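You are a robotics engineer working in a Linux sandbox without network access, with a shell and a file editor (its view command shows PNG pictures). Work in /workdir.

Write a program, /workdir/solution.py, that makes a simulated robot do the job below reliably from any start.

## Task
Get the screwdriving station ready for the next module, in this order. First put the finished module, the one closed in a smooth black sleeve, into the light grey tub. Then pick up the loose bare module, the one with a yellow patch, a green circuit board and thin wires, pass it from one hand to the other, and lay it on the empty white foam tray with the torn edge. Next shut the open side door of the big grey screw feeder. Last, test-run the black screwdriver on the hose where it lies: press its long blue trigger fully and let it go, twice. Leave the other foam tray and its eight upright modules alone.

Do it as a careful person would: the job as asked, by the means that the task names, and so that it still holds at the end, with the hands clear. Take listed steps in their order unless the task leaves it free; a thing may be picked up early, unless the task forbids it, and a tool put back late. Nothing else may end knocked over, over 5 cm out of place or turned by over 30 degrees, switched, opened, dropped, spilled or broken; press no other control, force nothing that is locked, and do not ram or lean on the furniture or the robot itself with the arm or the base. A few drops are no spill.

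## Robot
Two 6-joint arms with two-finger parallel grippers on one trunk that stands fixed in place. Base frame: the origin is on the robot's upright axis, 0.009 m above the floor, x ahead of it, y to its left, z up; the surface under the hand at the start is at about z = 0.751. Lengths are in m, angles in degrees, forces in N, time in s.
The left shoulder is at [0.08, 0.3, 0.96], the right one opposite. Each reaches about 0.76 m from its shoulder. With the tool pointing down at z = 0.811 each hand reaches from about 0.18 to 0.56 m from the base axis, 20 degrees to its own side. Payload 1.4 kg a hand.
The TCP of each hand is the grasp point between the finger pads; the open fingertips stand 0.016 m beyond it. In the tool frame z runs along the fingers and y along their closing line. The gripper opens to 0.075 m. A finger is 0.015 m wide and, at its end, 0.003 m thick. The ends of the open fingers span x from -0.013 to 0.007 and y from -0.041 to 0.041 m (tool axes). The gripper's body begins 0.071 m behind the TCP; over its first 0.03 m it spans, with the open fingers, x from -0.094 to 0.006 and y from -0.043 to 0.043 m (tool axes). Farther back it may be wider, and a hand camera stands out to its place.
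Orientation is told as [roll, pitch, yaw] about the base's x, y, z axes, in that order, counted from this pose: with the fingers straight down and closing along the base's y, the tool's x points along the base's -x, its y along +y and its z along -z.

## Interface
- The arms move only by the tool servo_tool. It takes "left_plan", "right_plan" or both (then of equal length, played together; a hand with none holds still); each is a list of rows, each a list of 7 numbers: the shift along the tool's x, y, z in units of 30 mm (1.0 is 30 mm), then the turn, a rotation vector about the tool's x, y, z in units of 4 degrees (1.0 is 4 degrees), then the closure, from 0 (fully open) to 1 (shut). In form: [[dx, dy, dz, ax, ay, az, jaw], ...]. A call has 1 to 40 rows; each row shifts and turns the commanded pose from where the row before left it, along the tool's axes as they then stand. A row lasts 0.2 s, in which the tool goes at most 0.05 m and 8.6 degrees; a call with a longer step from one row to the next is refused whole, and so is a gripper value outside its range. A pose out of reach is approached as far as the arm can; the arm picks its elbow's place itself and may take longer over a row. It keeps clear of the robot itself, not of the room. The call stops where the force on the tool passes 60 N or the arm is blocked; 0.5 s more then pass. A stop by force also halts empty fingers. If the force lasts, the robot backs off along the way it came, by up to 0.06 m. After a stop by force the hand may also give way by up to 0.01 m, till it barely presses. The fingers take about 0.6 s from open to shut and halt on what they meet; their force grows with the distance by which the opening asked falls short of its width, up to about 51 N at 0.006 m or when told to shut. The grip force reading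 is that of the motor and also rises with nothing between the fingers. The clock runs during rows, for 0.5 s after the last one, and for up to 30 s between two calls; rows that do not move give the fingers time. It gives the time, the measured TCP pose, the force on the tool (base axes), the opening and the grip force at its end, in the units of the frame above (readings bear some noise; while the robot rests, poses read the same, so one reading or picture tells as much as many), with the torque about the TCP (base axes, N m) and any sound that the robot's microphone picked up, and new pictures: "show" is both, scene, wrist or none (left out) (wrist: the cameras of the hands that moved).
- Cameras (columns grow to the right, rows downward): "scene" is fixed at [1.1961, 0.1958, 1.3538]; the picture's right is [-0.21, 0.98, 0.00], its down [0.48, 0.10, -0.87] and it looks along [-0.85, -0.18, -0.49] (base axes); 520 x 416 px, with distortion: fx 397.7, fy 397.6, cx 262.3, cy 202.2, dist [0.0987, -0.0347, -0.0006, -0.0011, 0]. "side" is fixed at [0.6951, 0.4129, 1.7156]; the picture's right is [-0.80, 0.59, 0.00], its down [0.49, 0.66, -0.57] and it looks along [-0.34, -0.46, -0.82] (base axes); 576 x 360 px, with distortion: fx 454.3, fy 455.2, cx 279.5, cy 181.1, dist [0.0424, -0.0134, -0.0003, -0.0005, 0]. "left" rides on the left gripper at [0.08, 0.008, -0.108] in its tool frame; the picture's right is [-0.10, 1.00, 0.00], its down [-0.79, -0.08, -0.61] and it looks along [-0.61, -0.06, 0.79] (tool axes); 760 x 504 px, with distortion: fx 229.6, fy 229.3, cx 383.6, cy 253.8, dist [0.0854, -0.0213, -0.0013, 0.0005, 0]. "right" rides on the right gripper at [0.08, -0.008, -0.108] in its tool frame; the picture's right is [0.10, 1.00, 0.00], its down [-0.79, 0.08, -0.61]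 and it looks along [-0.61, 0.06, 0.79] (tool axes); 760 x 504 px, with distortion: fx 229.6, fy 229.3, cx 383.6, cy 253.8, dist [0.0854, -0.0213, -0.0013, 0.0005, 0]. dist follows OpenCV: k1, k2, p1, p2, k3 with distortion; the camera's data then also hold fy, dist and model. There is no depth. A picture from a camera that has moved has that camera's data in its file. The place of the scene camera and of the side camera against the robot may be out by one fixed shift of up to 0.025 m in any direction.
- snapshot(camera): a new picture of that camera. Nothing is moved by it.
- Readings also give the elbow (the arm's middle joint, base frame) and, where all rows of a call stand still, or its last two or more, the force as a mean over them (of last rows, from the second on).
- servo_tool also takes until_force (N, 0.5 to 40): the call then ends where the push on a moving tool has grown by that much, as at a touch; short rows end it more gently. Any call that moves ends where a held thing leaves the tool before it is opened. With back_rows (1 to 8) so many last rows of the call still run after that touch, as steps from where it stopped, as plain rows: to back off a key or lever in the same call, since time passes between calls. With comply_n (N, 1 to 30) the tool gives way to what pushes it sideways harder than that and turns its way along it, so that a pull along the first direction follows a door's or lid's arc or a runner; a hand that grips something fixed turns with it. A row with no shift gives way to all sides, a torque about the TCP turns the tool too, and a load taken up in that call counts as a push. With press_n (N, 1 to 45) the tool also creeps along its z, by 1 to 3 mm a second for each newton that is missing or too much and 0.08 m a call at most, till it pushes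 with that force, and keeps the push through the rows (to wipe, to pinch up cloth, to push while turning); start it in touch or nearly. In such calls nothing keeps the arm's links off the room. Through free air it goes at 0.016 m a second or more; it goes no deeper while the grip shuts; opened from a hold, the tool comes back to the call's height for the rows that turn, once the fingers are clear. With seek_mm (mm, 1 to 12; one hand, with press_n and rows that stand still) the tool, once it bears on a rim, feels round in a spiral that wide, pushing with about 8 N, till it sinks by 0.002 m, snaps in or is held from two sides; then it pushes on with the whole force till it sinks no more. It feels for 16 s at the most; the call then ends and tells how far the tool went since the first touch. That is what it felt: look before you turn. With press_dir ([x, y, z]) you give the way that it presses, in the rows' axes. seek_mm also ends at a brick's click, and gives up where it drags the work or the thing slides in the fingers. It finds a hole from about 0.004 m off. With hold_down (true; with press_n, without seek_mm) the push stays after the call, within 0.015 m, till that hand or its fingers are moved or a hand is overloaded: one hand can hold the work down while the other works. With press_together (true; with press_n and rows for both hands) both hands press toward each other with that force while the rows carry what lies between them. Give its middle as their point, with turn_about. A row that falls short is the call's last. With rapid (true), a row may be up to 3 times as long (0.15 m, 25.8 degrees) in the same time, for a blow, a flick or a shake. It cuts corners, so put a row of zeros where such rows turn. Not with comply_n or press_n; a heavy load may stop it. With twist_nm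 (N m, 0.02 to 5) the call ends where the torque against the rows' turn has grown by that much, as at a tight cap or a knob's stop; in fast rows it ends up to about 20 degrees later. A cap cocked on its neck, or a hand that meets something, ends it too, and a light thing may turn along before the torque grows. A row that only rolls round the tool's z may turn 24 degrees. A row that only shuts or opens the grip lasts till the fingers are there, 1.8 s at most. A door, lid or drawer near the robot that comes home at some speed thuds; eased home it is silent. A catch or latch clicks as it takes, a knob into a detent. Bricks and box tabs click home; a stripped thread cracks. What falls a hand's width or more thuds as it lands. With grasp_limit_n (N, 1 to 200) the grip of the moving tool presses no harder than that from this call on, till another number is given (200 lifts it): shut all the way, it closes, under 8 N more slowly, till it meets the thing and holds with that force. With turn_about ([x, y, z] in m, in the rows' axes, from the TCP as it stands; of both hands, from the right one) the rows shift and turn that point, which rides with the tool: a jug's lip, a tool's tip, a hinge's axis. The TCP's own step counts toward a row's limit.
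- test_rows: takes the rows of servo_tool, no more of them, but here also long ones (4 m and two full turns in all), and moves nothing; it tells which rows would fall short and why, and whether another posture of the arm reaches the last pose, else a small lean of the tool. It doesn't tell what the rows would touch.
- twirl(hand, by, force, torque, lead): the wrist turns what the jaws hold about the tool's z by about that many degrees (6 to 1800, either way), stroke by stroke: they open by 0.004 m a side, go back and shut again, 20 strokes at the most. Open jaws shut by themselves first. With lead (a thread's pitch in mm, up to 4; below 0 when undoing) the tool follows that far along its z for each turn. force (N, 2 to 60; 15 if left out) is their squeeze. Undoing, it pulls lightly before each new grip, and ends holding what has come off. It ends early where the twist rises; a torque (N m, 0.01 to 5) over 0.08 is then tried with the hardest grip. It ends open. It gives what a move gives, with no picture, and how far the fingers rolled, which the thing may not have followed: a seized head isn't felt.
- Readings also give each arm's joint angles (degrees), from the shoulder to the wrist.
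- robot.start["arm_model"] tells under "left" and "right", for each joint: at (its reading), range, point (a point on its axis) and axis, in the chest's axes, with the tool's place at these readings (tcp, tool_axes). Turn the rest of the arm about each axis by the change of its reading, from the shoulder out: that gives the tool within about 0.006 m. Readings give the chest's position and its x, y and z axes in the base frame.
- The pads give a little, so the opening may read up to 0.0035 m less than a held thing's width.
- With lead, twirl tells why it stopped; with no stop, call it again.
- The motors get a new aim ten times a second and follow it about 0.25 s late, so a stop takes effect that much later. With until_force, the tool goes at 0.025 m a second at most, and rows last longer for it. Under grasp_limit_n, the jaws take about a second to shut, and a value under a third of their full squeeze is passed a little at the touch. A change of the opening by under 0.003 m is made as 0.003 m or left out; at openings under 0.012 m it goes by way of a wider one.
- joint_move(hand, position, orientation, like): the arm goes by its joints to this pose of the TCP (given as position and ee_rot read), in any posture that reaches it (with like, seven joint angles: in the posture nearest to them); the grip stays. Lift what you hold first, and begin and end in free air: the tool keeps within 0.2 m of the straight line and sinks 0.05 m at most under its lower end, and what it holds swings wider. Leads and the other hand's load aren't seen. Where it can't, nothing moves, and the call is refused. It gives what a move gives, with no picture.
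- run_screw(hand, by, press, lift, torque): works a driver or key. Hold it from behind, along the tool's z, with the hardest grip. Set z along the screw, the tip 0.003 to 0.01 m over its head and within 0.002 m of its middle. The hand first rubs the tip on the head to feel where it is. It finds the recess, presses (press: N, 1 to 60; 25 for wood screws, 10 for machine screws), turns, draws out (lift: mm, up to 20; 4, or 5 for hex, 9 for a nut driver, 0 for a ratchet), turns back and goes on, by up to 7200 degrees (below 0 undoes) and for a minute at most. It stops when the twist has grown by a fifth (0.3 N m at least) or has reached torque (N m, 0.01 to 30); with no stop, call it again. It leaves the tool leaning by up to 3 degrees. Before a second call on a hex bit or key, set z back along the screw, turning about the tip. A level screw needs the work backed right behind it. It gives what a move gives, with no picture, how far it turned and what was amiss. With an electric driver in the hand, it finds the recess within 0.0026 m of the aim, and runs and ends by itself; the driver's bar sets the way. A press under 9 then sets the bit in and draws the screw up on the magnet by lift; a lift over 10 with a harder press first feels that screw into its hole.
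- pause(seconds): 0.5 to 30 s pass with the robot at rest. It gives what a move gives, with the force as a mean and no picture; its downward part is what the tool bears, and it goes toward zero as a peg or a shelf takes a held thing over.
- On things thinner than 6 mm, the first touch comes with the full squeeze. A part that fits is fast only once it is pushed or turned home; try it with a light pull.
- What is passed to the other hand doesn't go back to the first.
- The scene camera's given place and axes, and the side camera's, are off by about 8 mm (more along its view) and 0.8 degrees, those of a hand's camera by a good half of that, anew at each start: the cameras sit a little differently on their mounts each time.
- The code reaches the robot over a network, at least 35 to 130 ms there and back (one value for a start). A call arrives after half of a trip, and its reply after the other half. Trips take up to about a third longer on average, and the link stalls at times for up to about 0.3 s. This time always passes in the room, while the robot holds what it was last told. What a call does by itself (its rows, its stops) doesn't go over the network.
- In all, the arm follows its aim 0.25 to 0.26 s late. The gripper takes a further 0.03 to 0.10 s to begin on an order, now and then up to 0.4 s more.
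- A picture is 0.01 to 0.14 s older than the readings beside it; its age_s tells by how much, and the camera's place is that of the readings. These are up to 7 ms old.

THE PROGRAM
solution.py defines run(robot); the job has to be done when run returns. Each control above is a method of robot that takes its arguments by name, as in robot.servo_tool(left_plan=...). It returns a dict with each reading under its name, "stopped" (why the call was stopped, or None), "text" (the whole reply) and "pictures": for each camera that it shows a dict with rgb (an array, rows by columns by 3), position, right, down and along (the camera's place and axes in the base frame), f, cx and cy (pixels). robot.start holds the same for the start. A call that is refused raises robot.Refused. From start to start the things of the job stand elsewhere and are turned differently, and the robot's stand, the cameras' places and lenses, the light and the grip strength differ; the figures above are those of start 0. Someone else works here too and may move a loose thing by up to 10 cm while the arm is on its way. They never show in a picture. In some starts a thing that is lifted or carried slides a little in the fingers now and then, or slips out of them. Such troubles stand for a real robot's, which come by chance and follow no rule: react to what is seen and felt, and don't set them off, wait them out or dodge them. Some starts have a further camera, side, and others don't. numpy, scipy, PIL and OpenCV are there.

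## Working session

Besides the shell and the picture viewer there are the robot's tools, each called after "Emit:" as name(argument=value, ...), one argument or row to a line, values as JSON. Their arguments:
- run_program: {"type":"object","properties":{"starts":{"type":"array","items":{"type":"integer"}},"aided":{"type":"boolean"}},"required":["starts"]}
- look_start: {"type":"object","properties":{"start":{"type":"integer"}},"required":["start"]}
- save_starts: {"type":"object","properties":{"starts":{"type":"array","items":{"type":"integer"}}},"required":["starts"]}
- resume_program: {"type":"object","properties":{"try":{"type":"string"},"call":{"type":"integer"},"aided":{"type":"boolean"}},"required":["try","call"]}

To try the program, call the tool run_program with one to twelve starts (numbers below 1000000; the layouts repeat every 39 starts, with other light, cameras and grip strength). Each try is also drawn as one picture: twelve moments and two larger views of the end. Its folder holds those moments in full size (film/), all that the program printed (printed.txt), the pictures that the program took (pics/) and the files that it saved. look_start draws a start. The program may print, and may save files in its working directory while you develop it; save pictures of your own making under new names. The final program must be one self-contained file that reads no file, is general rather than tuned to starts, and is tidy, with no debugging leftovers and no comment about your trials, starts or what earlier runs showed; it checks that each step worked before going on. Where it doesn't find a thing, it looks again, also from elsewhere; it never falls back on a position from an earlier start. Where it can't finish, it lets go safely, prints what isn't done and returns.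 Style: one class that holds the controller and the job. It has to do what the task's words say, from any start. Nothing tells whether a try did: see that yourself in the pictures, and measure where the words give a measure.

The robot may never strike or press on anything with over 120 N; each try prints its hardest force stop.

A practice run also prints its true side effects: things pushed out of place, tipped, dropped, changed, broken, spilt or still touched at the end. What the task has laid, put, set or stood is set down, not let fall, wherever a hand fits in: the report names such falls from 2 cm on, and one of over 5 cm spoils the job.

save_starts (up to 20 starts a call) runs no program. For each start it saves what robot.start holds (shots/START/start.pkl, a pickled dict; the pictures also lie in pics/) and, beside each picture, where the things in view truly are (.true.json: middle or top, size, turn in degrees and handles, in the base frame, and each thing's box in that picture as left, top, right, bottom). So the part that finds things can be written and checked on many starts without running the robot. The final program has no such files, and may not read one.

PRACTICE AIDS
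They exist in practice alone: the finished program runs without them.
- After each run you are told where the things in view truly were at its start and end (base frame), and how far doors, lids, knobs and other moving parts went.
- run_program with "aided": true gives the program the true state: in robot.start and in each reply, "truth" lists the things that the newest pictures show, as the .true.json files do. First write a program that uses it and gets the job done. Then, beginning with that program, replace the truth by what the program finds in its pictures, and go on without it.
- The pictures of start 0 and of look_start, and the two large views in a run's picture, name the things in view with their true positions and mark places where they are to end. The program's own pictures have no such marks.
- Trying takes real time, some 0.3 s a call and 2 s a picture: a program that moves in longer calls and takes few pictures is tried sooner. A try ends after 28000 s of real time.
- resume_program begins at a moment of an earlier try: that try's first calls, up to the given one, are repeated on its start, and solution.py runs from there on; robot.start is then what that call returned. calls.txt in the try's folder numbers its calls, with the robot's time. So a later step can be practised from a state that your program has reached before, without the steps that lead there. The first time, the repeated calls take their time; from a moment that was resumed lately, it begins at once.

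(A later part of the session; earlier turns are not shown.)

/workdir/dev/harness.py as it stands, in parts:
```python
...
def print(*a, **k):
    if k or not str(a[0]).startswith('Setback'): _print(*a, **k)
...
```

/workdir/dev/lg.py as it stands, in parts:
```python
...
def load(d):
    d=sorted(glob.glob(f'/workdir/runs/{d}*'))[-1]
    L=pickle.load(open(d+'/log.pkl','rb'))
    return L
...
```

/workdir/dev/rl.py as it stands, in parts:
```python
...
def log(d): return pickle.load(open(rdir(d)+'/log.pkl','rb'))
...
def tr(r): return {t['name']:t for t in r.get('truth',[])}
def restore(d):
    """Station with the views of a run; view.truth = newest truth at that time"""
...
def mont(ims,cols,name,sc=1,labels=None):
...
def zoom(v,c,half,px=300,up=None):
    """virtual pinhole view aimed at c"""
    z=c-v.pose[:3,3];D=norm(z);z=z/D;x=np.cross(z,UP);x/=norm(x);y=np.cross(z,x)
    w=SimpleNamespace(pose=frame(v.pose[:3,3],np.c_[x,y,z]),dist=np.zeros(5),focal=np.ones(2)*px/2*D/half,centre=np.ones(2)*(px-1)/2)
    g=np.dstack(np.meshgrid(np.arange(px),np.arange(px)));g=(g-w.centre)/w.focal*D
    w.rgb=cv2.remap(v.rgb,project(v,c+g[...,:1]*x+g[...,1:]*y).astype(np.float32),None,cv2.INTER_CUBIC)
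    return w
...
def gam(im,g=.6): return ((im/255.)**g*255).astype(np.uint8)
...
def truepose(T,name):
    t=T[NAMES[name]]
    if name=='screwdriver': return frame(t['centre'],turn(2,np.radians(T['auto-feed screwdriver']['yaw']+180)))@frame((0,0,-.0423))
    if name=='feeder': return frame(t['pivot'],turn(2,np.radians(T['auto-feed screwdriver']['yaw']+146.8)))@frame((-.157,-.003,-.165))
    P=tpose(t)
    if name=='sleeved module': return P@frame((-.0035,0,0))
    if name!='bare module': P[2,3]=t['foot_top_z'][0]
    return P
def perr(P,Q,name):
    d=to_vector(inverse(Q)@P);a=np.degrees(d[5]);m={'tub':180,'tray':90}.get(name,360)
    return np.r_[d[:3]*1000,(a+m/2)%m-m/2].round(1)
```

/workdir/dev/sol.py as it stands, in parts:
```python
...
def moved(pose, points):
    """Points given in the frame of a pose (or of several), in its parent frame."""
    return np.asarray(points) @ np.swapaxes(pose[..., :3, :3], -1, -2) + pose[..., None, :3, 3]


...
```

```bash
cd /workdir/dev && sed -n 1,330p p5_job.py
```

```text
    # ---------------------------------------------------------------- planning grasps

    @staticmethod
    def holds(name, pose, grips, tilts=(-30, -15, 0, 10, 20, 30, 40, 48)):
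        """Ways to take a module with the fingers closing level: the tool's poses, from square
        to skewed, and how the module then lies in the tool. The tilts are in degrees."""
        holds = []
        for (point, axis, width, cost), side, tilt in product(grips, (-1, 1), np.radians(tilts)):
            if abs(pose[2, axis]) < 0.5:
                spot = moved(pose, np.array([point]) / 1000)[0] + 0.002 * UP
                heading = bearing(pose[:3, axis]) + side * np.pi / 2
                tools = frame(spot, aim(heading + SKEWS, tilt)) @ frame(-PAD)
                holds.append(SimpleNamespace(name=name, tools=tools, width=width / 1000, cost=cost,
                                             carried=inverse(tools[0]) @ pose))
        return holds

    def giving_holds(self, pose):
        """The giver takes the bare module by its board, leaning away from the head."""
        holds = self.holds("bare module", pose, [BY_BOARD], [48])
        return [hold for hold in holds if hold.carried[2, 0] < -0.6]

    def receiving_holds(self, pose, tilts=(64,)):
        """The receiver takes it by the head, from the other end."""
        holds = self.holds("bare module", pose, [BY_HEAD], tilts)
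        return [hold for hold in holds if hold.carried[2, 0] > 0.3]

    def plan_pick(self, hand, hold):
        """The cost of picking a module up with a hold, and the tool's pose for it."""
        stops = [(hand, raised(hold.tools, height)) for height in (0, HOVER / 2, HOVER)]
        touch = ("bench", "low clutter", "tray", hold.name)
        cost, best = self.cheapest(hold.cost + 3 * abs(SKEWS), stops, hold.width + 0.02, touch)
        return cost, hold.tools[best]

    def plan_drop(self, hand, hold, spots, costs, floor=0.0, giver=None):
        """The cost of laying a module flat on the best of these spots, and the tool's pose for it.
        If a giver is named, the module must then lie so that this hand can take it to give it."""
        heading, tilt = combinations(HEADINGS, np.radians(np.r_[-30:45:10, 44:61:4]))
        tools = frame(axes=aim(heading, tilt))
        lean = np.arccos(abs((tools @ hold.carried)[:, 2, 2]).clip(0, 1))
        pose, spot = combinations(np.flatnonzero(lean < 0.5), range(len(spots)))
        if not len(pose):
            return np.inf, None
        outline = np.vstack([moved(hold.carried, corners(hold.name)), APEX])
        tools = tools[pose]
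        lowest = moved(tools, outline)[..., 2].min(1)
        tools[:, :2, 3] = spots[spot] - moved(tools, outline).mean(1)[:, :2]
        tools[:, 2, 3] = self.bench + floor + 0.001 - lowest
        stops = [(hand, tools), (hand, raised(tools, HOVER - floor))]
        if giver:
            lying = tools @ hold.carried
            lying = frame(lying[:, :3, 3], turn(2, bearing(lying[:, :3, 0])))
            taking = lying @ inverse(self.giving_holds(np.eye(4))[0].carried)
            stops += [(giver, taking), (giver, raised(taking))]
        touch = ("bench", "tray" if floor else "bench", hold.name)
        cost, best = self.cheapest(costs[spot] + 4 * lean[pose], stops, hold.width + 0.014, touch)
        return cost, tools[best]

    def plan_delivery(self, hand, hold):
        """Plans to lay a module where it belongs, as near the middle as may be."""
        holder = HOLDERS[hold.name]
        floor, half = FLOORS[holder]
        offsets = np.stack(combinations(*[np.arange(-4, 5) * 0.01] * 2), -1)
        offsets = offsets[norm(offsets) < min(half) - 0.023]
        spots = self.things[holder][:2, 3] + offsets @ self.things[holder][:2, :2].T
        return self.plan_drop(hand, hold, spots, (norm(offsets) / 0.02) ** 2, floor)

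    def free_spots(self, name):
        """Spots of bare bench among the things of the job, and a cost for each that grows with
        the distance from the named module and with the nearness of all else."""
        spots = GRID[::20, ::20].reshape(-1, 2)
        known = np.vstack([moved(pose, corners(thing)) for thing, pose in self.things.items()])
        outline = cv2.convexHull(known[:, :2].astype(np.float32))
        inside = [cv2.pointPolygonTest(outline, tuple(spot), True) > -0.04 for spot in spots]
        room = self.room(spots, name).min(0)
        free = inside & (room > 0.045)
        away = norm(spots[free] - self.things[name][:2, 3])
        return spots[free], 2 * away + 5 * np.exp(-room[free] / 0.03)

    def plan_transfer(self, name, hands, plan_drop):
        """The best hand, hold and tool pose to pick a module up so that it can be laid down."""
        least, plan = np.inf, None
        for hand, hold in product(hands, self.holds(name, self.things[name], GRIPS[name])):
            cost, tool = self.plan_pick(hand, hold)
            if cost < least:
                cost += plan_drop(hand, hold)[0]
            if cost < least:
                least, plan = cost, (hand, hold, tool)
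        return plan

    # ---------------------------------------------------------------- handling

    def reach_down(self, hand, hold, tool):
        """Sets the open fingers around a module, after a last look at it from just above."""
        self.arms[hand].opening = hold.width + 0.04
        self.travel(hand, raised(tool))
        tool = self.confirm(hand, hold.name) @ tool
        self.arms[hand].opening = hold.width + 0.02
        self.slide(hand, raised(tool, 0.024))
        self.settle(hand, raised(tool, 0.024), 0.0025)
        self.slide(hand, tool, 0.04)
        require(self.settle(hand, tool) < 0.006, f"the fingers didn't get around the {hold.name}")

    def is_holding(self, hand):
        """Tells whether the fingers still hold their load. The thin board can't be told from
        nothing by the opening, so then the hand's camera decides."""
        load = self.arms[hand].load
        if load.width > 0.01:
            return self.width(hand) > 0.01
        views, seed = [self.look(hand)], self.tool(hand) @ load.carried
        spread = (0.004, 0.004, 0.004, 0.1, 0.1, 0.1)
        score = self.fit(SHAPES[load.name].parts, views, seed[None], spread)[1]
        self.trace("holding", round(score, 2), self.width(hand))
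        return score > 0.35

    def check_load(self, hand):
        """Makes sure that the load is still in the hand. If not, it will be looked for below."""
        name = self.arms[hand].load.name
        if not self.is_holding(hand):
            self.unload(hand)
            raise RuntimeError(f"the {name} is not in the {hand} hand")

    def unload(self, hand):
        """Notes that the load has left the hand."""
        arm = self.arms[hand]
        pose = self.tool(hand) @ arm.load.carried
        pose[2, 3] = min(pose[2, 3], self.bench + 0.02)
        self.note(arm.load.name, pose)
        self.moved_at[arm.load.name] = len(self.views)
        arm.load = None

    def grip(self, hand, hold):
        """Shuts the fingers on a module and checks their opening against its width."""
        self.set_fingers(hand, 0)
        self.hold_still(hand, 3)
        self.trace("grip", hand, self.width(hand), hold.width)
        if not -0.007 < self.width(hand) - hold.width < 0.009:
            self.set_fingers(hand, hold.width + 0.02)
            raise RuntimeError(f"the fingers didn't close on the {hold.name}")
        self.arms[hand].load = hold
        self.solids.pop(hold.name, None)

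    def pick(self, hand, hold, tool):
        self.reach_down(hand, hold, tool)
        self.grip(hand, hold)
        self.slide(hand, raised(self.tool(hand)))
        self.check_load(hand)

    def lay_down(self, hand, plan, holder=None):
        """Carries the load to a planned pose, on the bench or in a holder, and lets it go."""
        (cost, tool), load = plan, self.arms[hand].load
        require(cost < np.inf, f"the {hand} hand can't lay the {load.name} down")
        height = HOVER - (FLOORS[holder][0] if holder else 0)
        self.travel(hand, raised(tool, height))
        if holder:
            self.confirm(hand, holder)
        self.settle(hand, raised(tool, height), 0.004)
        self.slide(hand, tool, 0.04)
        self.settle(hand, tool, 0.003)
        self.check_load(hand)
        require(self.tool(hand)[2, 3] < tool[2, 3] + 0.012, f"the {load.name} didn't come down")
        self.set_fingers(hand, self.width(hand) + 0.014)
        self.unload(hand)
        self.slide(hand, raised(self.tool(hand), height))

    def lay_aside(self, hand, giver=None):
        load = self.arms[hand].load
        self.lay_down(hand, self.plan_drop(hand, load, *self.free_spots(load.name), giver=giver))

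    def deliver(self, hand):
        """Lays the load where it belongs, or on the bench if this hand can't get there."""
        load = self.arms[hand].load
        self.locate(HOLDERS[load.name])
        plan = self.plan_delivery(hand, load)
        if plan[0] < np.inf:
            self.lay_down(hand, plan, HOLDERS[load.name])
        else:
            self.lay_aside(hand)

    def nudge_toward(self, name, taker):
        """Slides a module toward a hand that can't reach it, with one finger of the other."""
        hand, choices = OTHER[taker], []
        for hold, side in product(self.holds(name, self.things[name], GRIPS[name]), (-1, 1)):
            ends = hold.tools @ frame((0, 0.08 * side, 0))
            costs = 3 * abs(SKEWS) + 30 * norm(ends[:, :2, 3] - self.arms[taker].base[:2])
            stops = [(hand, poses) for poses in (raised(hold.tools), hold.tools, ends)]
            cost, best = self.cheapest(costs, stops, hold.width + 0.02, ("bench", name))
            choices.append((cost, hold, hold.tools[best], side))
        cost, hold, tool, side = min(choices, key=lambda choice: choice[0])
        require(cost < np.inf, f"no hand can get at the {name}")
        self.reach_down(hand, hold, tool)
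        self.slide(hand, self.tool(hand) @ frame((0, 0.08 * side, 0)), 0.04)
        self.slide(hand, self.tool(hand) @ frame((0, -0.008 * side, 0)), 0.04)
        self.note(name, self.tool(hand) @ hold.carried)
        self.moved_at[name] = len(self.views)
        self.slide(hand, raised(self.tool(hand)))

    def take_to_give(self):
        """Picks the bare module up with a hand whose partner reaches the tray. Where it doesn't
        lie right for that, it is only turned or brought nearer for the next try."""
        name, received = "bare module", self.receiving_holds(np.eye(4))[0]
        onward = {hand: self.plan_delivery(OTHER[hand], received)[0] for hand in SIDE}
        giver = min(onward, key=onward.get)
        require(onward[giver] < np.inf, "no hand reaches the tray")
        choices = [(*self.plan_pick(hand, hold), hand, hold)
                   for hand, hold in product(SIDE, self.giving_holds(self.things[name]))]
        choices = [choice for choice in choices
                   if choice[0] < np.inf and onward[choice[2]] < onward[giver] + 2]
        if choices:
            _, tool, hand, hold = min(choices, key=lambda choice: choice[0] + onward[choice[2]])
            self.pick(hand, hold, tool)
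            return
        spots = self.free_spots(name)
        plan = self.plan_transfer(name, [giver],
                                  lambda hand, hold: self.plan_drop(hand, hold, *spots, giver=hand))
        if plan:
            self.pick(*plan)
            self.lay_aside(giver, giver)
        else:
            self.nudge_toward(name, giver)

    def present(self, giver):
        """Holds the bare module out low over the bench, where both hands get at it easily."""
        load, receiver = self.arms[giver].load, OTHER[giver]
        spots, costs = self.free_spots(load.name)
        spot, heading = combinations(range(len(spots)), HEADINGS)
        places = np.c_[spots[spot], np.full(len(spot), self.bench + HOVER + 0.008)]
        gives = frame(places, aim(heading, np.radians(48))) @ frame(-PAD)
        module = frame(axes=aim(0, np.radians(48))) @ load.carried
        takes = gives @ load.carried @ inverse(self.receiving_holds(module)[0].carried)
        stops = [(hand, drawn_back(tools, length)) for length in (0, 0.05)
                 for hand, tools in ((giver, gives), (receiver, takes))]
        cost, best = self.cheapest(0.3 * costs[spot], stops, 0.055, least=0.012, parked=True)
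        require(cost < np.inf, "there is no place to pass the module")
        self.travel(giver, gives[best])
        self.check_load(giver)

    def hand_over(self, giver):
        """The other hand looks at the module, takes it by the head, and the giver lets go."""
        self.present(giver)
        load, receiver = self.arms[giver].load, OTHER[giver]
        parts, pose, first = SHAPES[load.name].parts, self.tool(giver) @ load.carried, len(self.views) - 1
        self.arms[receiver].opening = FULL_OPENING
        for _ in range(2):
            self.look_at(pose[:3, 3], UP - 0.6 * pose[:3, 0], [receiver])
        for standoff in (0.045, 0):
            pose, score = self.fit(parts, self.views[first:], pose[None],
                                   (0.004, 0.004, 0.004, 0.1, 0.1, 0.15), 24)
            self.trace("in hand", round(score, 2), to_vector(inverse(self.tool(giver) @ load.carried) @ pose))
            require(score > 0.35, "the module is not to be seen in the hand")
            holds = self.receiving_holds(pose, range(56, 81, 3))
            require(holds, "the module has rolled over in the hand")
            tools = np.array([hold.tools[0] for hold in holds])
            stops = [(receiver, drawn_back(tools, length)) for length in (0, 0.045)]
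            cost, best = self.cheapest(0.3 * np.arange(len(holds)), stops, 0.058, ("hand",))
            require(cost < np.inf, "the other hand can't get at the module")
            if standoff:
                self.travel(receiver, drawn_back(tools[best], standoff))
                self.settle(receiver, drawn_back(tools[best], standoff), 0.003)
                self.look(receiver)
        self.arms[receiver].opening = 0.058
        self.slide(receiver, tools[best], 0.04)
        require(self.settle(receiver, tools[best]) < 0.006, "the other hand didn't get there")
        self.grip(receiver, holds[best])
        self.receiver, self.arms[giver].load = receiver, None
        self.set_fingers(giver, 0.018)
        self.slide(giver, drawn_back(self.tool(giver), 0.05), 0.04)
        self.check_load(receiver)

    def press(self, hand, way, surplus):
        """Presses harder and harder with the fingertips until something clicks, then harder by a
        surplus factor, and eases off. Tells whether it clicked."""
        joints, start, clicks = self.joints(hand), self.arms[hand].sent, self.clicks
        tips = moved(self.tool(hand, joints + 1e-4 * np.eye(7, 6)), [APEX])[:, 0]
        give = (tips[:6] - tips[6]) @ way / 1e-4 / JOINT_STIFFNESS

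        def lean(*forces):
            bent = self.tool(hand, joints + np.outer(forces, give))
            ran = self.send(hand, bent @ inverse(self.tool(hand, joints)) @ start)
            self.trace("lean", forces[-1], (moved(self.tool(hand), [APEX])[0] - tips[6]) * 1000, self.reading[hand + "_force"], self.clicks)
            return ran and norm(moved(self.tool(hand), [APEX])[0] - tips[6]) < 0.016

        force = 0
        while self.clicks == clicks and force < 45 and lean(force + 3, force + 3):
            force += 3
        if self.clicks > clicks:
            hardest = min(surplus * force + 3, 50)
            lean(*np.linspace(force, hardest, 4), hardest, hardest)
        lean(*np.linspace(force, 0, 4))
        return self.clicks > clicks

    def back_off(self):
        """After a setback: frees both hands and notes a load that is gone."""
        for hand, arm in self.arms.items():
            if self.clearance(hand, self.joints(hand))[0] < 0.015:
                tool = self.tool(hand)
                escapes = np.array([raised(drawn_back(tool, back), up) for back, up in
                                    ((0, 0.04), (0.03, 0.03), (0.05, 0))])
                cost, best = self.cheapest(np.zeros(3), [(hand, escapes)], least=-0.005, parked=False)
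                if cost < np.inf:
                    self.slide(hand, escapes[best])
            if arm.load and not self.is_holding(hand):
                self.unload(hand)

    # ---------------------------------------------------------------- the job

    def carrier(self):
        return next((hand for hand, arm in self.arms.items() if arm.load), None)

    def survey(self):
        if not self.views:
            self.calibrate()
        self.map_clutter()
        self.locate("screwdriver", closely=False)
        self.locate("feeder", closely=False)
        self.solids["door"] = [block(*DOOR_SWEEP, self.things["feeder"] @ HINGE)]
        for name in ("tray", "tub", *HOLDERS):
            self.locate(name, closely=name in FLOORS)
        self.map_clutter()
        return True

    def stow_sleeved_module(self):
        name = "sleeved module"
        if not self.carrier():
            self.locate(name)
            if self.is_in_holder(name):
                return True
            plan = self.plan_transfer(name, SIDE, self.plan_delivery)
            if not plan:
                tub = self.things["tub"][:3, 3]
```

```bash
cd /workdir/dev && sed -n 331,700p p5_job.py
```

```text
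                self.nudge_toward(name, min(SIDE, key=lambda hand: norm(self.arms[hand].base - tub)))
                return False
            self.pick(*plan)
        self.deliver(self.carrier())
        return False

    def pass_bare_module(self):
        name = "bare module"
        if not self.carrier():
            self.locate(name)
            if not self.receiver:
                self.take_to_give()
            elif self.is_in_holder(name):
                return True
            else:
                plan = self.plan_transfer(name, [self.receiver], self.plan_delivery)
                require(plan, f"the {self.receiver} hand can't get at the {name}")
                self.pick(*plan)
        hand = self.carrier()
        if hand and not self.receiver:
            if self.arms[hand].load.width < 0.01:
                self.hand_over(hand)
            else:
                self.lay_aside(hand, hand)
        if self.receiver:
            self.deliver(self.receiver)
        return False

    def shut_door(self):
        """Pushes the door along its arc with the shut fingertips until its catch clicks."""
        angle = self.see_door()
        if self.door_pressed and angle < np.radians(5):
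            return True
        hinge = self.things["feeder"] @ HINGE
        heading, tilt, roll, radius, height, lead = combinations(
            np.radians(np.arange(-130, -19, 10)), np.radians([30, 45, 60, 75, 90]),
            np.radians([-90, -45, 0, 45, 90]), [0.075, 0.095, 0.11], [0.19, 0.25], [0.25, 0.45, 0.7])
        axes = hinge[:3, :3] @ aim(heading, tilt, roll)

        def on_arc(angles):
            tips = hinge @ frame(axes=turn(2, -angles)) @ frame(np.c_[-radius, 0 * radius, height])
            return frame(tips[:, :3, 3], axes) @ frame(-APEX)

        starts, ajar = max(angle, 0) + lead, self.solids["door"]
        costs = 1 + axes[:, :, 2] @ hinge[:3, 1] + 15 * abs(radius - 0.095) + lead + 0.1 * abs(roll)
        choices = []
        for hand in SIDE:
            joints, reached = self.solve(hand, on_arc(starts))
            self.solids["door"] = ajar
            reached[reached] = self.clearance(hand, joints[reached], 0, parked=True) > 0.012
            self.solids["door"] = [block(*box, hinge) for box in DOOR_BOXES]
            stops = [(hand, on_arc(share * starts)) for share in (0, 0.3, 0.6, 1)]
            choices.append((*self.cheapest(np.where(reached, costs, np.inf), stops, 0,
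                                           ("door", "feeder")), hand))
        self.solids["door"] = ajar
        cost, best, hand = min(choices)
        require(cost < np.inf, "no hand can get at the door")
        self.trace("door plan", hand, round(cost, 2), np.degrees([heading[best], tilt[best], roll[best]]), radius[best], height[best], lead[best])
        arc = np.array([on_arc(share * starts)[best] for share in np.linspace(1, 0, 16)])
        self.set_fingers(hand, 0, 10)
        self.travel(hand, arc[0])
        clicks = self.clicks
        require(self.follow(hand, self.solve(hand, arc)[0], 0.04), "the door is in the way")
        if self.clicks == clicks:
            self.settle(hand, arc[-1], 0.003)
        if self.clicks == clicks:
            self.press(hand, -hinge[:3, 1], 1)
        self.door_pressed = True
        self.solids["door"] = [block(*box, hinge) for box in DOOR_BOXES]
        self.follow(hand, self.solve(hand, arc[::-1])[0], 0.1)
        self.arms[hand].opening = FULL_OPENING
        return False

    def test_screwdriver(self):
        """Presses the trigger down with the shut fingertips, past its click, and lets it go."""
        self.locate("screwdriver")
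        heading, tilt, along = combinations(HEADINGS, np.radians(np.arange(0, 61, 5)),
                                            [0.01, 0.016, 0.022])
        spots = moved(self.things["screwdriver"], np.c_[along, 0 * along, 0 * along + 0.044])
        tools, costs = frame(spots, aim(heading, tilt)) @ frame(-APEX), abs(tilt - 0.15) - 30 * along
        cost, best, hand = min(
            (*self.cheapest(costs, [(hand, raised(tools, height)) for height in (-0.004, 0.04)],
                            0, ("screwdriver",)), hand) for hand in SIDE)
        require(cost < np.inf, "no hand can get at the trigger")
        self.trace("trigger plan", hand, round(cost, 2), np.degrees([heading[best], tilt[best]]), along[best])
        self.arms[hand].opening = 0.04
        self.travel(hand, raised(tools[best], 0.04))
        tool = self.confirm(hand, "screwdriver") @ tools[best]
        self.set_fingers(hand, 0, 10)
        while self.test_runs < 2:
            self.slide(hand, raised(tool, 0.008), 0.04)
            self.settle(hand, raised(tool, 0.008), 0.0012)
            self.slide(hand, raised(tool, -0.002), 0.02)
            clicked = self.press(hand, -UP, 1.5)
            self.test_runs += clicked
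            self.slide(hand, raised(tool, 0.03), 0.04)
            require(clicked, "the trigger didn't click")
        return True

    def persist(self, step):
        """Repeats a step, through its setbacks, until it finds its work done."""
        self.setbacks = 0
        for _ in range(14):
            try:
                if step():
                    return True
            except (RuntimeError, self.robot.Refused) as setback:
                print(f"Setback: {setback}.")
                self.back_off()
                self.setbacks += 1
        return False

    def finish(self):
        """Sets down what a hand still holds and takes both hands clear."""
        self.back_off()
        if self.carrier():
            self.persist(lambda: not self.carrier() or self.lay_aside(self.carrier()))
        for hand in (*SIDE, *SIDE):
            self.park(hand)

    def work(self):
        steps = [(self.survey, "find the things of the job"),
                 (self.stow_sleeved_module, "put the sleeved module into the tub"),
                 (self.pass_bare_module, "pass the bare module over and lay it on the tray"),
                 (self.shut_door, "shut the feeder's door"),
                 (self.test_screwdriver, "test-run the screwdriver twice")]
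        while steps and self.persist(steps[0][0]):
            steps.pop(0)
        self.finish()
        print("Not done: " + "; ".join(task for _, task in steps) if steps else "The job is done.")


def run(robot):
    Station(robot).work()
```

```bash
cd /workdir/dev && sed -n 265,335p p2_arm.py; cat harness.py rev.py; cat rl.py; ls /workdir /workdir/tries 2>/dev/null | head -60
```

```text
        arm = self.arms[hand]
        rows = self.pace(hand, [self.joints(hand), *corners], speed)
        motion = np.diff(np.vstack([self.joints(hand), rows]), axis=0)
        heading = motion / (abs(motion).max(1, keepdims=True) + 1e-9)
        aims = rows + JOINT_FRICTION * np.tanh(8 * heading) - self.joint_error(hand, rows)
        poses = self.links(hand, np.clip(aims, arm.low - 0.02, arm.high + 0.02))[3]
        return self.send(hand, poses, **options)

    def settle(self, hand, goal, tolerance=0.0015):
        """Creeps onto a pose that the soft joints have stopped short of. Gives what is left."""
        arm = self.arms[hand]
        for _ in range(4):
            lack = goal[:3, 3] - self.tool(hand)[:3, 3]
            lead = self.tool(hand) @ inverse(self.read_pose(hand)) @ arm.sent
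            if not (tolerance < norm(lack) < 0.015 and self.solve(hand, frame(lack / 2) @ lead)[1]
                    and self.send(hand, [frame(0.8 * lack) @ arm.sent] * 2)):
                break
        return norm(goal[:3, 3] - self.tool(hand)[:3, 3])

    def line(self, hand, start, goal):
        """Joint angles along the straight line between two poses, or None if out of reach."""
        change = to_vector(inverse(start) @ goal)
        count = int(max(norm(change[:3]) / 0.012, norm(change[3:]) / 0.08)) + 2
        poses = start @ from_vector(np.linspace(0, 1, count)[1:, None] * change)
        joints, reached = self.solve(hand, poses)
        smooth = len(joints) < 2 or abs(np.diff(joints, axis=0)).max() < 0.4
        return joints if reached[-1] and reached[1:].all() and smooth else None

    def ways(self, hand, start, goal):
        """Paths of joint angles, the more direct ones first. A load is carried low and, if
        that can be done, not over other things."""
        arm = self.arms[hand]
        direct = np.linspace(start, goal, int(abs(goal - start).max() / 0.035) + 5)
        poses = self.tool(hand, direct)
        chord = np.linspace(poses[0, :3, 3], poses[-1, :3, 3], len(poses))
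        arch = 1 - abs(np.linspace(-1, 1, len(poses))[:, None]) ** 3
        bows = np.stack(combinations(np.arange(-5, 6), np.arange(-5, 6), np.arange(6)), -1)
        bows = bows[np.argsort(norm(bows * (1, 1, 0.9)))[:200]]
        for careful in (True, False) if arm.load else (False,):
            for bow in bows * (0.03, 0.03, 0.008 if arm.load else 0.03):
                poses[:, :3, 3] = chord + arch * bow
                path, reached = self.solve(hand, poses)
                if not reached[2:].all() or abs(np.diff(path, axis=0)).max() > 0.2:
                    continue
                room = np.minimum(self.room(poses[:, :2, 3]), 0.045)
                if not careful or (room.min(1) > room[:, [0, -1]].min(1) - 0.01).all():
                    yield path
        for spread in np.repeat([0, 0.1, 0.2, 0.35, 0.5], [1, 40, 60, 60, 60]):
            shares = np.sort(self.random.random((self.random.integers(1, 3), 1)), 0)
            vias = start + shares * (goal - start) + self.random.normal(0, spread, (len(shares), 6))
            vias[:, 1] -= spread
            stops = [start, *np.clip(vias, arm.low + spread / 4, arm.high - spread / 4), goal]
            yield np.vstack([np.linspace(a, b, int(abs(b - a).max() / 0.035) + 3)
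                             for a, b in zip(stops, stops[1:])])

    def route(self, hand, goal):
        """A clear path of joint angles from here to the goal's, or None."""
        start, margin = self.joints(hand), 0.014 if self.arms[hand].load else 0.025
        ends = np.minimum(self.clearance(hand, [start, goal]) - 0.003, margin)
        for path in self.ways(hand, start, goal):
            need = np.minimum(ends[0] + 0.03 * abs(path - start).max(1),
                              ends[1] + 0.03 * abs(path - goal).max(1)).clip(None, margin)
            if all((self.clearance(hand, path[rows]) >= need[rows]).all()
                   for rows in (slice(2, None, 5), slice(None))):
                return path[1:]
        return None

    def go(self, hand, goal):
        """Takes the tool to a pose by a clear path. Tells whether it got there."""
        joints, reached = self.solve(hand, goal)
        if self.clearance(hand, self.joints(hand))[0] > 0.015:


# ======== dev harness
import pickle, time, traceback
def say(*a):
    with np.printoptions(precision=4, suppress=True, linewidth=200):
        print(*a, file=open('say.txt', 'a'))
_print = print
def print(*a, **k):
    if k or not str(a[0]).startswith('Setback'): _print(*a, **k)
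class Rec:
    def __init__(s, robot):
        s.r = robot; s.start = robot.start; s.Refused = robot.Refused; s.log = []; s.add('start', {}, robot.start)
    def add(s, name, kw, r):
        r = dict(r)
        if r.get('pictures'):
            r['pictures'] = {k: {a: (cv2.imencode('.png', b[:, :, ::-1])[1] if a == 'rgb' else b) for a, b in p.items()} for k, p in r['pictures'].items()}
        st = [f.name for f in traceback.extract_stack()[:-2] if f.name not in ('<module>',)]
        s.log.append((name, r, kw, st[-7:]))
    def __getattr__(s, name):
        def call(**kw):
            try: r = getattr(s.r, name)(**kw)
            except s.Refused as e:
                say('REFUSED', name, e); s.add(name, kw, {'refused': str(e)}); raise
            s.add(name, kw, r); return r
        return call
def run(robot):
    rec = Rec(robot); st = Station(rec); t = time.process_time()
    try: main(st, rec)
    finally:
        say('cpu', time.process_time() - t)
        pickle.dump(rec.log, open('log.pkl', 'wb'))
        pickle.dump(dict(arms=st.arms, bench=st.bench, things=st.things, solids=st.solids, moved_at=st.moved_at, matches=st.matches, views=[{k: (np.packbits(x) if k in ('free', 'mat') else x) for k, x in vars(v).items() if not (isinstance(x, (np.ndarray, dict)) and k not in ('free', 'mat') and (isinstance(x, dict) or x.size > 1000))} for v in st.views]), open('state.pkl', 'wb'))
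from rl import *
import re
for d in sys.argv[1:]:
  for D in sorted(glob.glob(f'/workdir/runs/{d}')):
    L=pickle.load(open(D+'/log.pkl','rb'));print('==',os.path.basename(D));last='';ev=[];vals={}
    for l in open(D+'/say.txt'):
        if l[0]=='[': last=l.split(']')[0][1:]
        if '!!' in l or 'REFUSED' in l or 'nudge' in l: ev.append(f'{last}:{l.strip()[:110]}')
        m=re.match(r'\s+(confirm \w+|in holder \w+|holding|in hand|door|grip) (?:module |left |right )?([-\d.]+)(?: ([-\d.]+))?',l)
        if m: vals.setdefault(m[1].replace('confirm ','c.').replace('in holder ','h.')[:7],[]).append(('%.0f'%(float(m[2])*1000) if m[1]=='grip' else '%.2g'%float(m[2]))+('/%.0f'%float(m[3]) if m[1][0]=='c' else '/%.2f'%float(l.split()[4]) if m[1]=='door' else ''))
    print('  ','; '.join(k+' '+','.join(v[:8]) for k,v in vals.items()))
    for e in ev[:12]: print('  ',e)
    T={};o=[]
    for i,(n,r,kw,st) in enumerate(L):
        st=[s for s in st if s not in('g','call','send','follow','persist','work','main','run','go','go_alone')];tag=f'{i}:'+'>'.join(st[-3:])
        if n in('servo_tool','joint_move') and 'refused' not in r:
            h=kw.get('hand') or ('left' if 'left_plan' in kw else 'right')
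            heard=[l[7:] for l in r['text'].splitlines() if l.startswith('heard')]
            if r['stopped'] or 'out of reach' in r['text']: o.append(f"{tag} {h[0]} STOP {str(r['stopped'])[:50]}")
            elif norm(r[h+'_force'])>16 and 'lean' not in st: o.append(f"{tag} {h[0]} F{norm(r[h+'_force']):.0f}")
            if heard and not('lean' in st and 'test_screwdriver' in st): o.append(f'{tag} {heard}')
        for k,t in tr(r).items():
            if k in T and 'module' not in k and 'door' not in k and 'trigger' not in k and norm(np.subtract(t['centre'],T[k]))>.0025: o.append(f"{tag} {k} moved {norm(np.subtract(t['centre'],T[k]))*1000:.0f}");T[k]=t['centre']
            T.setdefault(k,t['centre'])
    print('  ',' | '.join(o[:14]))
import pickle,glob,sys,os
from sol import *
np.set_printoptions(precision=4,suppress=True,linewidth=200)
def rdir(d): return sorted(glob.glob(f'/workdir/runs/{d}'))[-1] if glob.glob(f'/workdir/runs/{d}') else sorted(glob.glob(f'/workdir/runs/{d}*'))[-1]
def log(d): return pickle.load(open(rdir(d)+'/log.pkl','rb'))
def dec(r):
    r=dict(r)
    if r.get('pictures'): r['pictures']={k:{**p,'rgb':np.ascontiguousarray(cv2.imdecode(p['rgb'],1)[:,:,::-1])} for k,p in r['pictures'].items()}
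    return r
def tr(r): return {t['name']:t for t in r.get('truth',[])}
def restore(d):
    """Station with the views of a run; view.truth = newest truth at that time"""
    L=log(d);S=pickle.load(open(rdir(d)+'/state.pkl','rb'))
    st=Station(SimpleNamespace(start=dec(L[0][1]),Refused=KeyError));st.L=L
    st.arms,st.bench,st.things,st.solids,st.matches=S['arms'],S['bench'],S['things'],S['solids'],S['matches']
    T={};k=0
    for i,(n,r,kw,_) in enumerate(L):
        T.update(tr(r))
        if n=='snapshot' and kw['camera'] in SIDE and k<len(S['views']):
            v=SimpleNamespace(**S['views'][k]);k+=1;v.rgb=dec(r)['pictures'][kw['camera']]['rgb'];H,W=v.rgb.shape[:2]
            for m in('free','mat'): setattr(v,m,np.unpackbits(getattr(v,m))[:H*W].reshape(H,W))
            v.evidence=None;v.truth=dict(T);v.call=i;st.views.append(v)
    st.truth=T
    return st
def mont(ims,cols,name,sc=1,labels=None):
    ims=[cv2.resize(i,None,fx=sc,fy=sc,interpolation=cv2.INTER_CUBIC if sc>1 else cv2.INTER_AREA) for i in ims]
    H=max(i.shape[0] for i in ims);W=max(i.shape[1] for i in ims)
    out=np.zeros((H*((len(ims)+cols-1)//cols),W*cols,3),np.uint8)
    for k,i in enumerate(ims):
        if i.ndim==2: i=np.dstack([i]*3)
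        i=np.ascontiguousarray(i)
        if labels is not None: cv2.putText(i,str(labels[k]),(3,14),0,0.45,(255,255,0),1,cv2.LINE_AA)
        out[k//cols*H:k//cols*H+i.shape[0],k%cols*W:k%cols*W+i.shape[1]]=i
    cv2.imwrite('/workdir/v/'+name+'.png',out[:,:,::-1])
def zoom(v,c,half,px=300,up=None):
    """virtual pinhole view aimed at c"""
    z=c-v.pose[:3,3];D=norm(z);z=z/D;x=np.cross(z,UP);x/=norm(x);y=np.cross(z,x)
    w=SimpleNamespace(pose=frame(v.pose[:3,3],np.c_[x,y,z]),dist=np.zeros(5),focal=np.ones(2)*px/2*D/half,centre=np.ones(2)*(px-1)/2)
    g=np.dstack(np.meshgrid(np.arange(px),np.arange(px)));g=(g-w.centre)/w.focal*D
    w.rgb=cv2.remap(v.rgb,project(v,c+g[...,:1]*x+g[...,1:]*y).astype(np.float32),None,cv2.INTER_CUBIC)
    return w
def drawbox(im,v,pose,lo,hi,col=(255,0,255)):
    P=moved(pose,np.array(list(product(*zip(lo,hi)))))
    for a in range(8):
        for b in (1,2,4):
            if not a&b: cv2.polylines(im,[(project(v,np.linspace(P[a],P[a|b],12))*16).astype(np.int32)],False,col,1,cv2.LINE_AA,4)
def tpose(t): return frame(t['centre'],turn(2,np.radians(t['yaw'])))
def gam(im,g=.6): return ((im/255.)**g*255).astype(np.uint8)
def ortho(V,pose,ax,at,rx,ry,res,tick=.01,g=.6):
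    a,b=np.meshgrid(np.arange(rx[0],rx[1],res),np.arange(ry[1],ry[0],-res))
    P=np.zeros(a.shape+(3,));o=[k for k in range(3) if k!=ax];P[...,o[0]]=a;P[...,o[1]]=b;P[...,ax]=at
    P=P@pose[:3,:3].T+pose[:3,3];S=0;W=1e-6
    for v in V:
        p=project(v,P).astype(np.float32);w=cv2.remap(v.free.astype(np.float32),p,None,1)[...,None]
        S=S+w*cv2.remap(v.rgb,p,None,cv2.INTER_CUBIC);W=W+w
    im=gam(S/W,g);ov=im.copy()
    for x in np.arange(np.ceil(rx[0]/tick),rx[1]/tick):
        u=int((x*tick-rx[0])/res);cv2.line(ov,(u,0),(u,9999),(0,255,255));cv2.putText(im,'%d'%round(x*tick*1000),(u-8,10),0,.35,(255,255,0));cv2.putText(ov,'%d'%round(x*tick*1000),(u-8,10),0,.35,(255,255,0))
    for y in np.arange(np.ceil(ry[0]/tick),ry[1]/tick):
        u=int((ry[1]-y*tick)/res);cv2.line(ov,(0,u),(9999,u),(0,255,255));cv2.putText(im,'%d'%round(y*tick*1000),(0,u),0,.35,(255,255,0));cv2.putText(ov,'%d'%round(y*tick*1000),(0,u),0,.35,(255,255,0))
    return cv2.addWeighted(im,.75,ov,.25,0)
def nearest(st,name,k=5):
    C=[]
    for v in st.views:
        t=v.truth[name];c=np.array(t['centre']);p=project(v,c).astype(int)
        if 40<p[0]<720 and 40<p[1]<480 and v.free[p[1],p[0]]: C.append((norm(c-v.pose[:3,3]),v))
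    return [v for _,v in sorted(C,key=lambda a:a[0])[:k]]

NAMES={'sleeved module':'sleeved module','bare module':'electronics module','tub':'pass tub','tray':'torn foam tray','screwdriver':'screwdriver trigger','feeder':'separator door'}
def truepose(T,name):
    t=T[NAMES[name]]
    if name=='screwdriver': return frame(t['centre'],turn(2,np.radians(T['auto-feed screwdriver']['yaw']+180)))@frame((0,0,-.0423))
    if name=='feeder': return frame(t['pivot'],turn(2,np.radians(T['auto-feed screwdriver']['yaw']+146.8)))@frame((-.157,-.003,-.165))
    P=tpose(t)
    if name=='sleeved module': return P@frame((-.0035,0,0))
    if name!='bare module': P[2,3]=t['foot_top_z'][0]
    return P
def perr(P,Q,name):
    d=to_vector(inverse(Q)@P);a=np.degrees(d[5]);m={'tub':180,'tray':90}.get(name,360)
    return np.r_[d[:3]*1000,(a+m/2)%m-m/2].round(1)
/workdir:
__pycache__
c1.py
dev
m1.py
m2.py
pics
runs
shots
solution.py
start0
tab.py
v
```

```bash
cd /workdir/dev; ls ../runs; for s in 1 2 4 11; do echo == $s; grep -A14 "shut_door" ../runs/012*_$s/say.txt 2>/dev/null | cut -c1-160 | head -30; done
```

```text
003_start0
004_start0
004_start10
004_start20
004_start8
005_start6
006_start6
007_start0
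007_start11
008_start0
008_start2
008_start22
008_start31
009_start22
010_start1
010_start22
011_start1
011_start22
012_start1
012_start11
012_start2
012_start4
== 1
== 2
== 4
== 11
```

```bash
cd /workdir/dev && for s in 1 2 4 11; do echo == $s; grep -A14 "shut_door" ../runs/012_start$s/say.txt 2>/dev/null | cut -c1-150 | head -16; done; cat > /tmp/d.py <<'E'
import sys; sys.path.insert(0,'/workdir/dev')
from rl import *
for s in (1,2,4,11):
    L=log(f'012_start{s}');print('==',s);n=0
    for i,(nm,r,kw,st) in enumerate(L):
        if 'shut_door' in st and nm=='servo_tool' and 'see_door' not in st:
            h='left' if 'left_plan' in kw else 'right';t=tr(r).get('separator door',{})
            print(i,st[-4:-1],len(kw[h+'_plan']),r[h+'_force'],r['stopped'],[l for l in r['text'].splitlines() if l.startswith('heard')],{k:v for k,v in t.items() if k in('opened','angle','moved','travel','position')});n+=1
            if n>4:break
print(t)
E
python3 /tmp/d.py; ls ../runs/012_start2; cat ../runs/012_start2/printed.txt | head
```

```text
== 1
[109 v31 t194] shut_door
   door 36.0 0.008 -0.004 0.5541462423607101 [0.14 0.06 0.18 0.21 0.52 0.55 0.48 0.02 0.   0.2  0.25 0.17 0.13]
   door plan left 0.89 [-80.  90. -90.] 0.11 0.19 0.25
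[118 v33 t223] shut_door
   door 3.0000000000000004 0.0 -0.002 0.9541402288887703 [0.95 0.94 0.59 0.38 0.38 0.22 0.2  0.14 0.15 0.19 0.19 0.12 0.05]
[122 v35 t229] test_screwdriver
[122 v35 t229] locate screwdriver
   cand screwdriver [ 0.402 -0.3  ] 0.82 0.8 1.13
   trigger plan right -0.27 [90.  0.] 0.022
   confirm screwdriver 0.92 3.1 0.74
   lean 3 [0. 0. 0.] [-0.1, -0.6, 5.9] 1
   lean 6 [-0.619   0.234  -1.0512] [0.0, 0.1, 7.5] 1
   lean 9 [-0.4363  0.5833 -1.5326] [0.1, -0.1, 9.2] 1
   lean 12 [-0.7421  0.855  -3.7519] [-0.5, 0.5, 12.4] 2
   lean 21.0 [-1.0221  1.5068 -5.974 ] [-1.6, -0.6, 19.9] 2
   lean 0.0 [ 0.0562 -0.7571 -0.1442] [1.9, 0.4, 3.0] 2
== 2
[118 v40 t230] shut_door
   door 43.0 0.006 -0.002 0.6555348615468981 [0.05 0.1  0.12 0.19 0.19 0.66 0.65 0.23 0.18 0.2  0.08 0.   0.  ]
   door plan left 0.39 [-80.  90.   0.] 0.095 0.25 0.25
[126 v42 t249] shut_door
   door 94.0 0.008 -0.004 1966.4079128187693 [   0.94    0.93    0.53    0.35    0.3     0.25    0.26    0.19    0.15    0.15    0.25    0.26 1966.41]
   door plan left 0.69 [-80.  90.  90.] 0.095 0.19 0.25
   lean 3 [-0.2673  0.0848 -0.1312] [-3.7, 5.4, 2.1] 1
   lean 6 [-0.6283 -1.0195 -0.0428] [-11.6, 8.4, 3.0] 1
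   lean 9 [-0.6465 -1.7797 -0.6939] [-14.7, 10.6, 2.7] 1
   lean 12 [-0.5233 -1.8228 -0.2231] [-11.6, 11.9, 2.7] 1
   lean 15 [-0.3532 -1.8743 -0.6598] [-16.8, 15.2, 1.4] 1
   lean 18 [-0.8667 -3.1135  0.1703] [-16.7, 15.6, 2.4] 1
   lean 21 [-0.7209 -3.1606  0.1437] [-19.2, 17.7, 2.1] 1
   lean 24 [-1.2957 -4.3742  0.1338] [-16.2, 17.3, 1.7] 1
   lean 27 [-1.7933 -5.1468  0.9124] [-4.5, 15.1, 1.6] 1
   lean 30 [-1.9115 -5.322   0.6162] [-4.4, 14.4, 0.1] 1
== 4
[100 v31 t192] shut_door
   door 44.0 0.008 -0.002 0.6403674720995205 [0.07 0.06 0.25 0.32 0.33 0.62 0.64 0.51 0.05 0.01 0.59 0.59 0.53]
   door plan right 1.0 [-40.  90.  45.] 0.095 0.25 0.25
[108 v33 t214] shut_door
   door 1.0 -0.004 0.0 0.6167128355190901 [ 0.62  0.56  0.29  0.32  0.23  0.24  0.17  0.05 -0.    0.01  0.01 -0.06 -0.09]
[113 v35 t228] test_screwdriver
[113 v35 t228] locate screwdriver
   cand screwdriver [ 0.51  -0.344] 0.89 0.62 0.98
   trigger plan right 0.09 [100.   0.] 0.022
   confirm screwdriver 0.92 2.7 0.72
   lean 3 [-0.0606  0.6407 -0.8008] [2.1, 0.8, 4.6] 1
   lean 6 [-0.642   0.9305 -1.3859] [-0.6, 1.0, 8.6] 1
   lean 9 [-0.3284  0.9441 -1.7925] [2.2, 1.0, 9.5] 1
   lean 12 [-0.9782  1.2282 -2.461 ] [0.8, -0.2, 12.9] 1
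   lean 15 [-0.7447  1.2384 -3.1319] [2.3, 1.2, 15.0] 1
   lean 18 [-1.25    1.5316 -3.3809] [-1.2, 1.0, 16.9] 1
== 11
[136 v39 t260] shut_door
   door 43.0 0.006 -0.004 0.6705678742904029 [0.12 0.12 0.03 0.11 0.31 0.67 0.67 0.36 0.03 0.03 0.03 0.02 0.01]
   door plan left 0.34 [-80.  90.   0.] 0.095 0.25 0.25
[144 v41 t283] shut_door
   door 3.0000000000000004 0.0 -0.002 0.8498648014015057 [0.85 0.84 0.57 0.15 0.05 0.03 0.21 0.22 0.16 0.1  0.2  0.2  0.17]
[148 v43 t287] test_screwdriver
[148 v43 t287] locate screwdriver
   cand screwdriver [0.62  0.064] 0.92 0.82 1.18
   trigger plan left 0.11 [ 0. 45.] 0.022
   confirm screwdriver 0.71 4.7 1.0
   lean 3 [ 0.735  -0.3335 -1.3147] [3.8, -2.3, 4.3] 1
   lean 6 [-1.5399  0.7271 -3.7563] [1.3, -1.0, 6.6] 1
   lean 9 [-3.7969  1.8681 -6.562 ] [0.7, 0.1, 9.7] 2
   lean 16.5 [ -4.6263   5.6333 -10.587 ] [2.3, -0.4, 16.5] 2
   lean 0.0 [ 1.2054  1.5706 -1.6566] [5.6, -2.7, 0.7] 2
   lean 3 [ 1.841  -0.8272 -1.2079] [2.5, -2.2, 4.3] 2
== 1
114 ['shut_door', 'set_fingers', 'hold_still'] 3 [-0.8, -2.5, -2.2] None [] {}
115 ['park', 'go', 'follow'] 18 [-1.9, 4.8, -2.8] None [] {}
116 ['go_alone', 'go', 'follow'] 34 [-9.1, 5.7, 1.7] None [] {}
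117 ['g', 'shut_door', 'follow'] 15 [-17.6, 20.0, 1.0] None ['heard: click'] {}
118 ['g', 'shut_door', 'follow'] 8 [-3.4, 2.3, 0.1] None [] {}
== 2
123 ['shut_door', 'set_fingers', 'hold_still'] 3 [-4.5, 1.8, -0.7] None [] {}
124 ['go_alone', 'go', 'follow'] 10 [0.5, -0.4, 2.7] None [] {}
125 ['g', 'shut_door', 'follow'] 15 [0.8, -0.1, 0.6] None ['heard: click'] {}
126 ['g', 'shut_door', 'follow'] 8 [0.4, -0.9, -1.1] None [] {}
131 ['shut_door', 'set_fingers', 'hold_still'] 3 [5.1, -2.3, -1.0] None [] {}
== 4
105 ['shut_door', 'set_fingers', 'hold_still'] 3 [-3.9, -2.0, -1.4] None [] {}
106 ['go_alone', 'go', 'follow'] 16 [0.5, 0.3, 3.6] None [] {}
107 ['g', 'shut_door', 'follow'] 15 [5.0, 2.5, -0.1] None ['heard: click'] {}
108 ['g', 'shut_door', 'follow'] 8 [-8.8, -4.0, -0.4] None [] {}
== 11
141 ['shut_door', 'set_fingers', 'hold_still'] 3 [3.8, 1.0, 0.5] None [] {}
142 ['go_alone', 'go', 'follow'] 10 [-3.3, -1.0, -1.5] None [] {}
143 ['g', 'shut_door', 'follow'] 15 [-7.1, -0.1, 0.3] None ['heard: click'] {}
144 ['g', 'shut_door', 'follow'] 7 [-4.9, -0.8, 0.2] None [] {}
{'name': 'separator door', 'centre': [0.745, 0.183, 0.982], 'handles': [[0.702, 0.162, 0.993]], 'moves': 'turns', 'axis': [0.0, 0.0, -1.0], 'pivot': [0.789, 0.228, 0.933], 'now': 0.0, 'shut_open': [0.0, 110.0]}
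calls.txt
film
film.png
log.pkl
pics
printed.txt
say.txt
solution.py
state.pkl
The job is done.
```

```bash
cd /workdir/dev && cat > /tmp/d.py <<'E'
import sys; sys.path.insert(0,'/workdir/dev')
from rl import *
import json
a=[]
for f in sorted(glob.glob('/workdir/shots/*/pics/*scene*.true.json')):
    j=json.load(open(f)); j=j if isinstance(j,list) else j.get('things',j)
    a+=[t['now'] for t in j if t['name']=='separator door']
print(sorted(a))
ims=[]
for s in (1,2,4,11):
    st=restore(f'012_start{s}')
    V=[v for v in st.views if 'see_door' in st.L[v.call][3]][:4]
    for v in V: ims.append(gam(zoom(v,moved(st.things['feeder'],[(0.09,0.03,0.2)])[0],0.16,330).rgb,.8))
    print(s,perr(st.things['feeder'],truepose(st.truth,'feeder'),'feeder'),perr(st.things['screwdriver'],truepose(st.truth,'screwdriver'),'screwdriver'))
mont(ims,4,'o')
E
python3 /tmp/d.py
```

```text
[33.0, 33.0, 33.0, 33.6, 33.9, 33.9, 34.0, 34.8, 35.0, 35.9, 36.4, 36.6, 36.9, 40.0, 40.0, 40.0, 40.0, 40.0, 40.0, 40.0, 40.0, 40.0, 40.0, 40.0, 40.0, 40.0, 40.0, 40.0, 42.2, 43.3, 43.6, 43.7, 44.0, 44.6, 45.0, 45.4, 45.6, 47.0, 48.1, 48.1]
1 [ 1.5  1.8 -0.4  1.2] [ 2.2  3.1 -0.8 -0.7]
2 [ -2.8 -10.6  -2.8   1.7] [-2.9 -2.1 -1.1 -0.6]
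4 [-2.   5.1  3.4 -2.3] [-3.   0.6  5.  -0.7]
11 [ 1.1 -1.1  1.3  0.1] [ 3.8  1.5  1.  -1.1]
```

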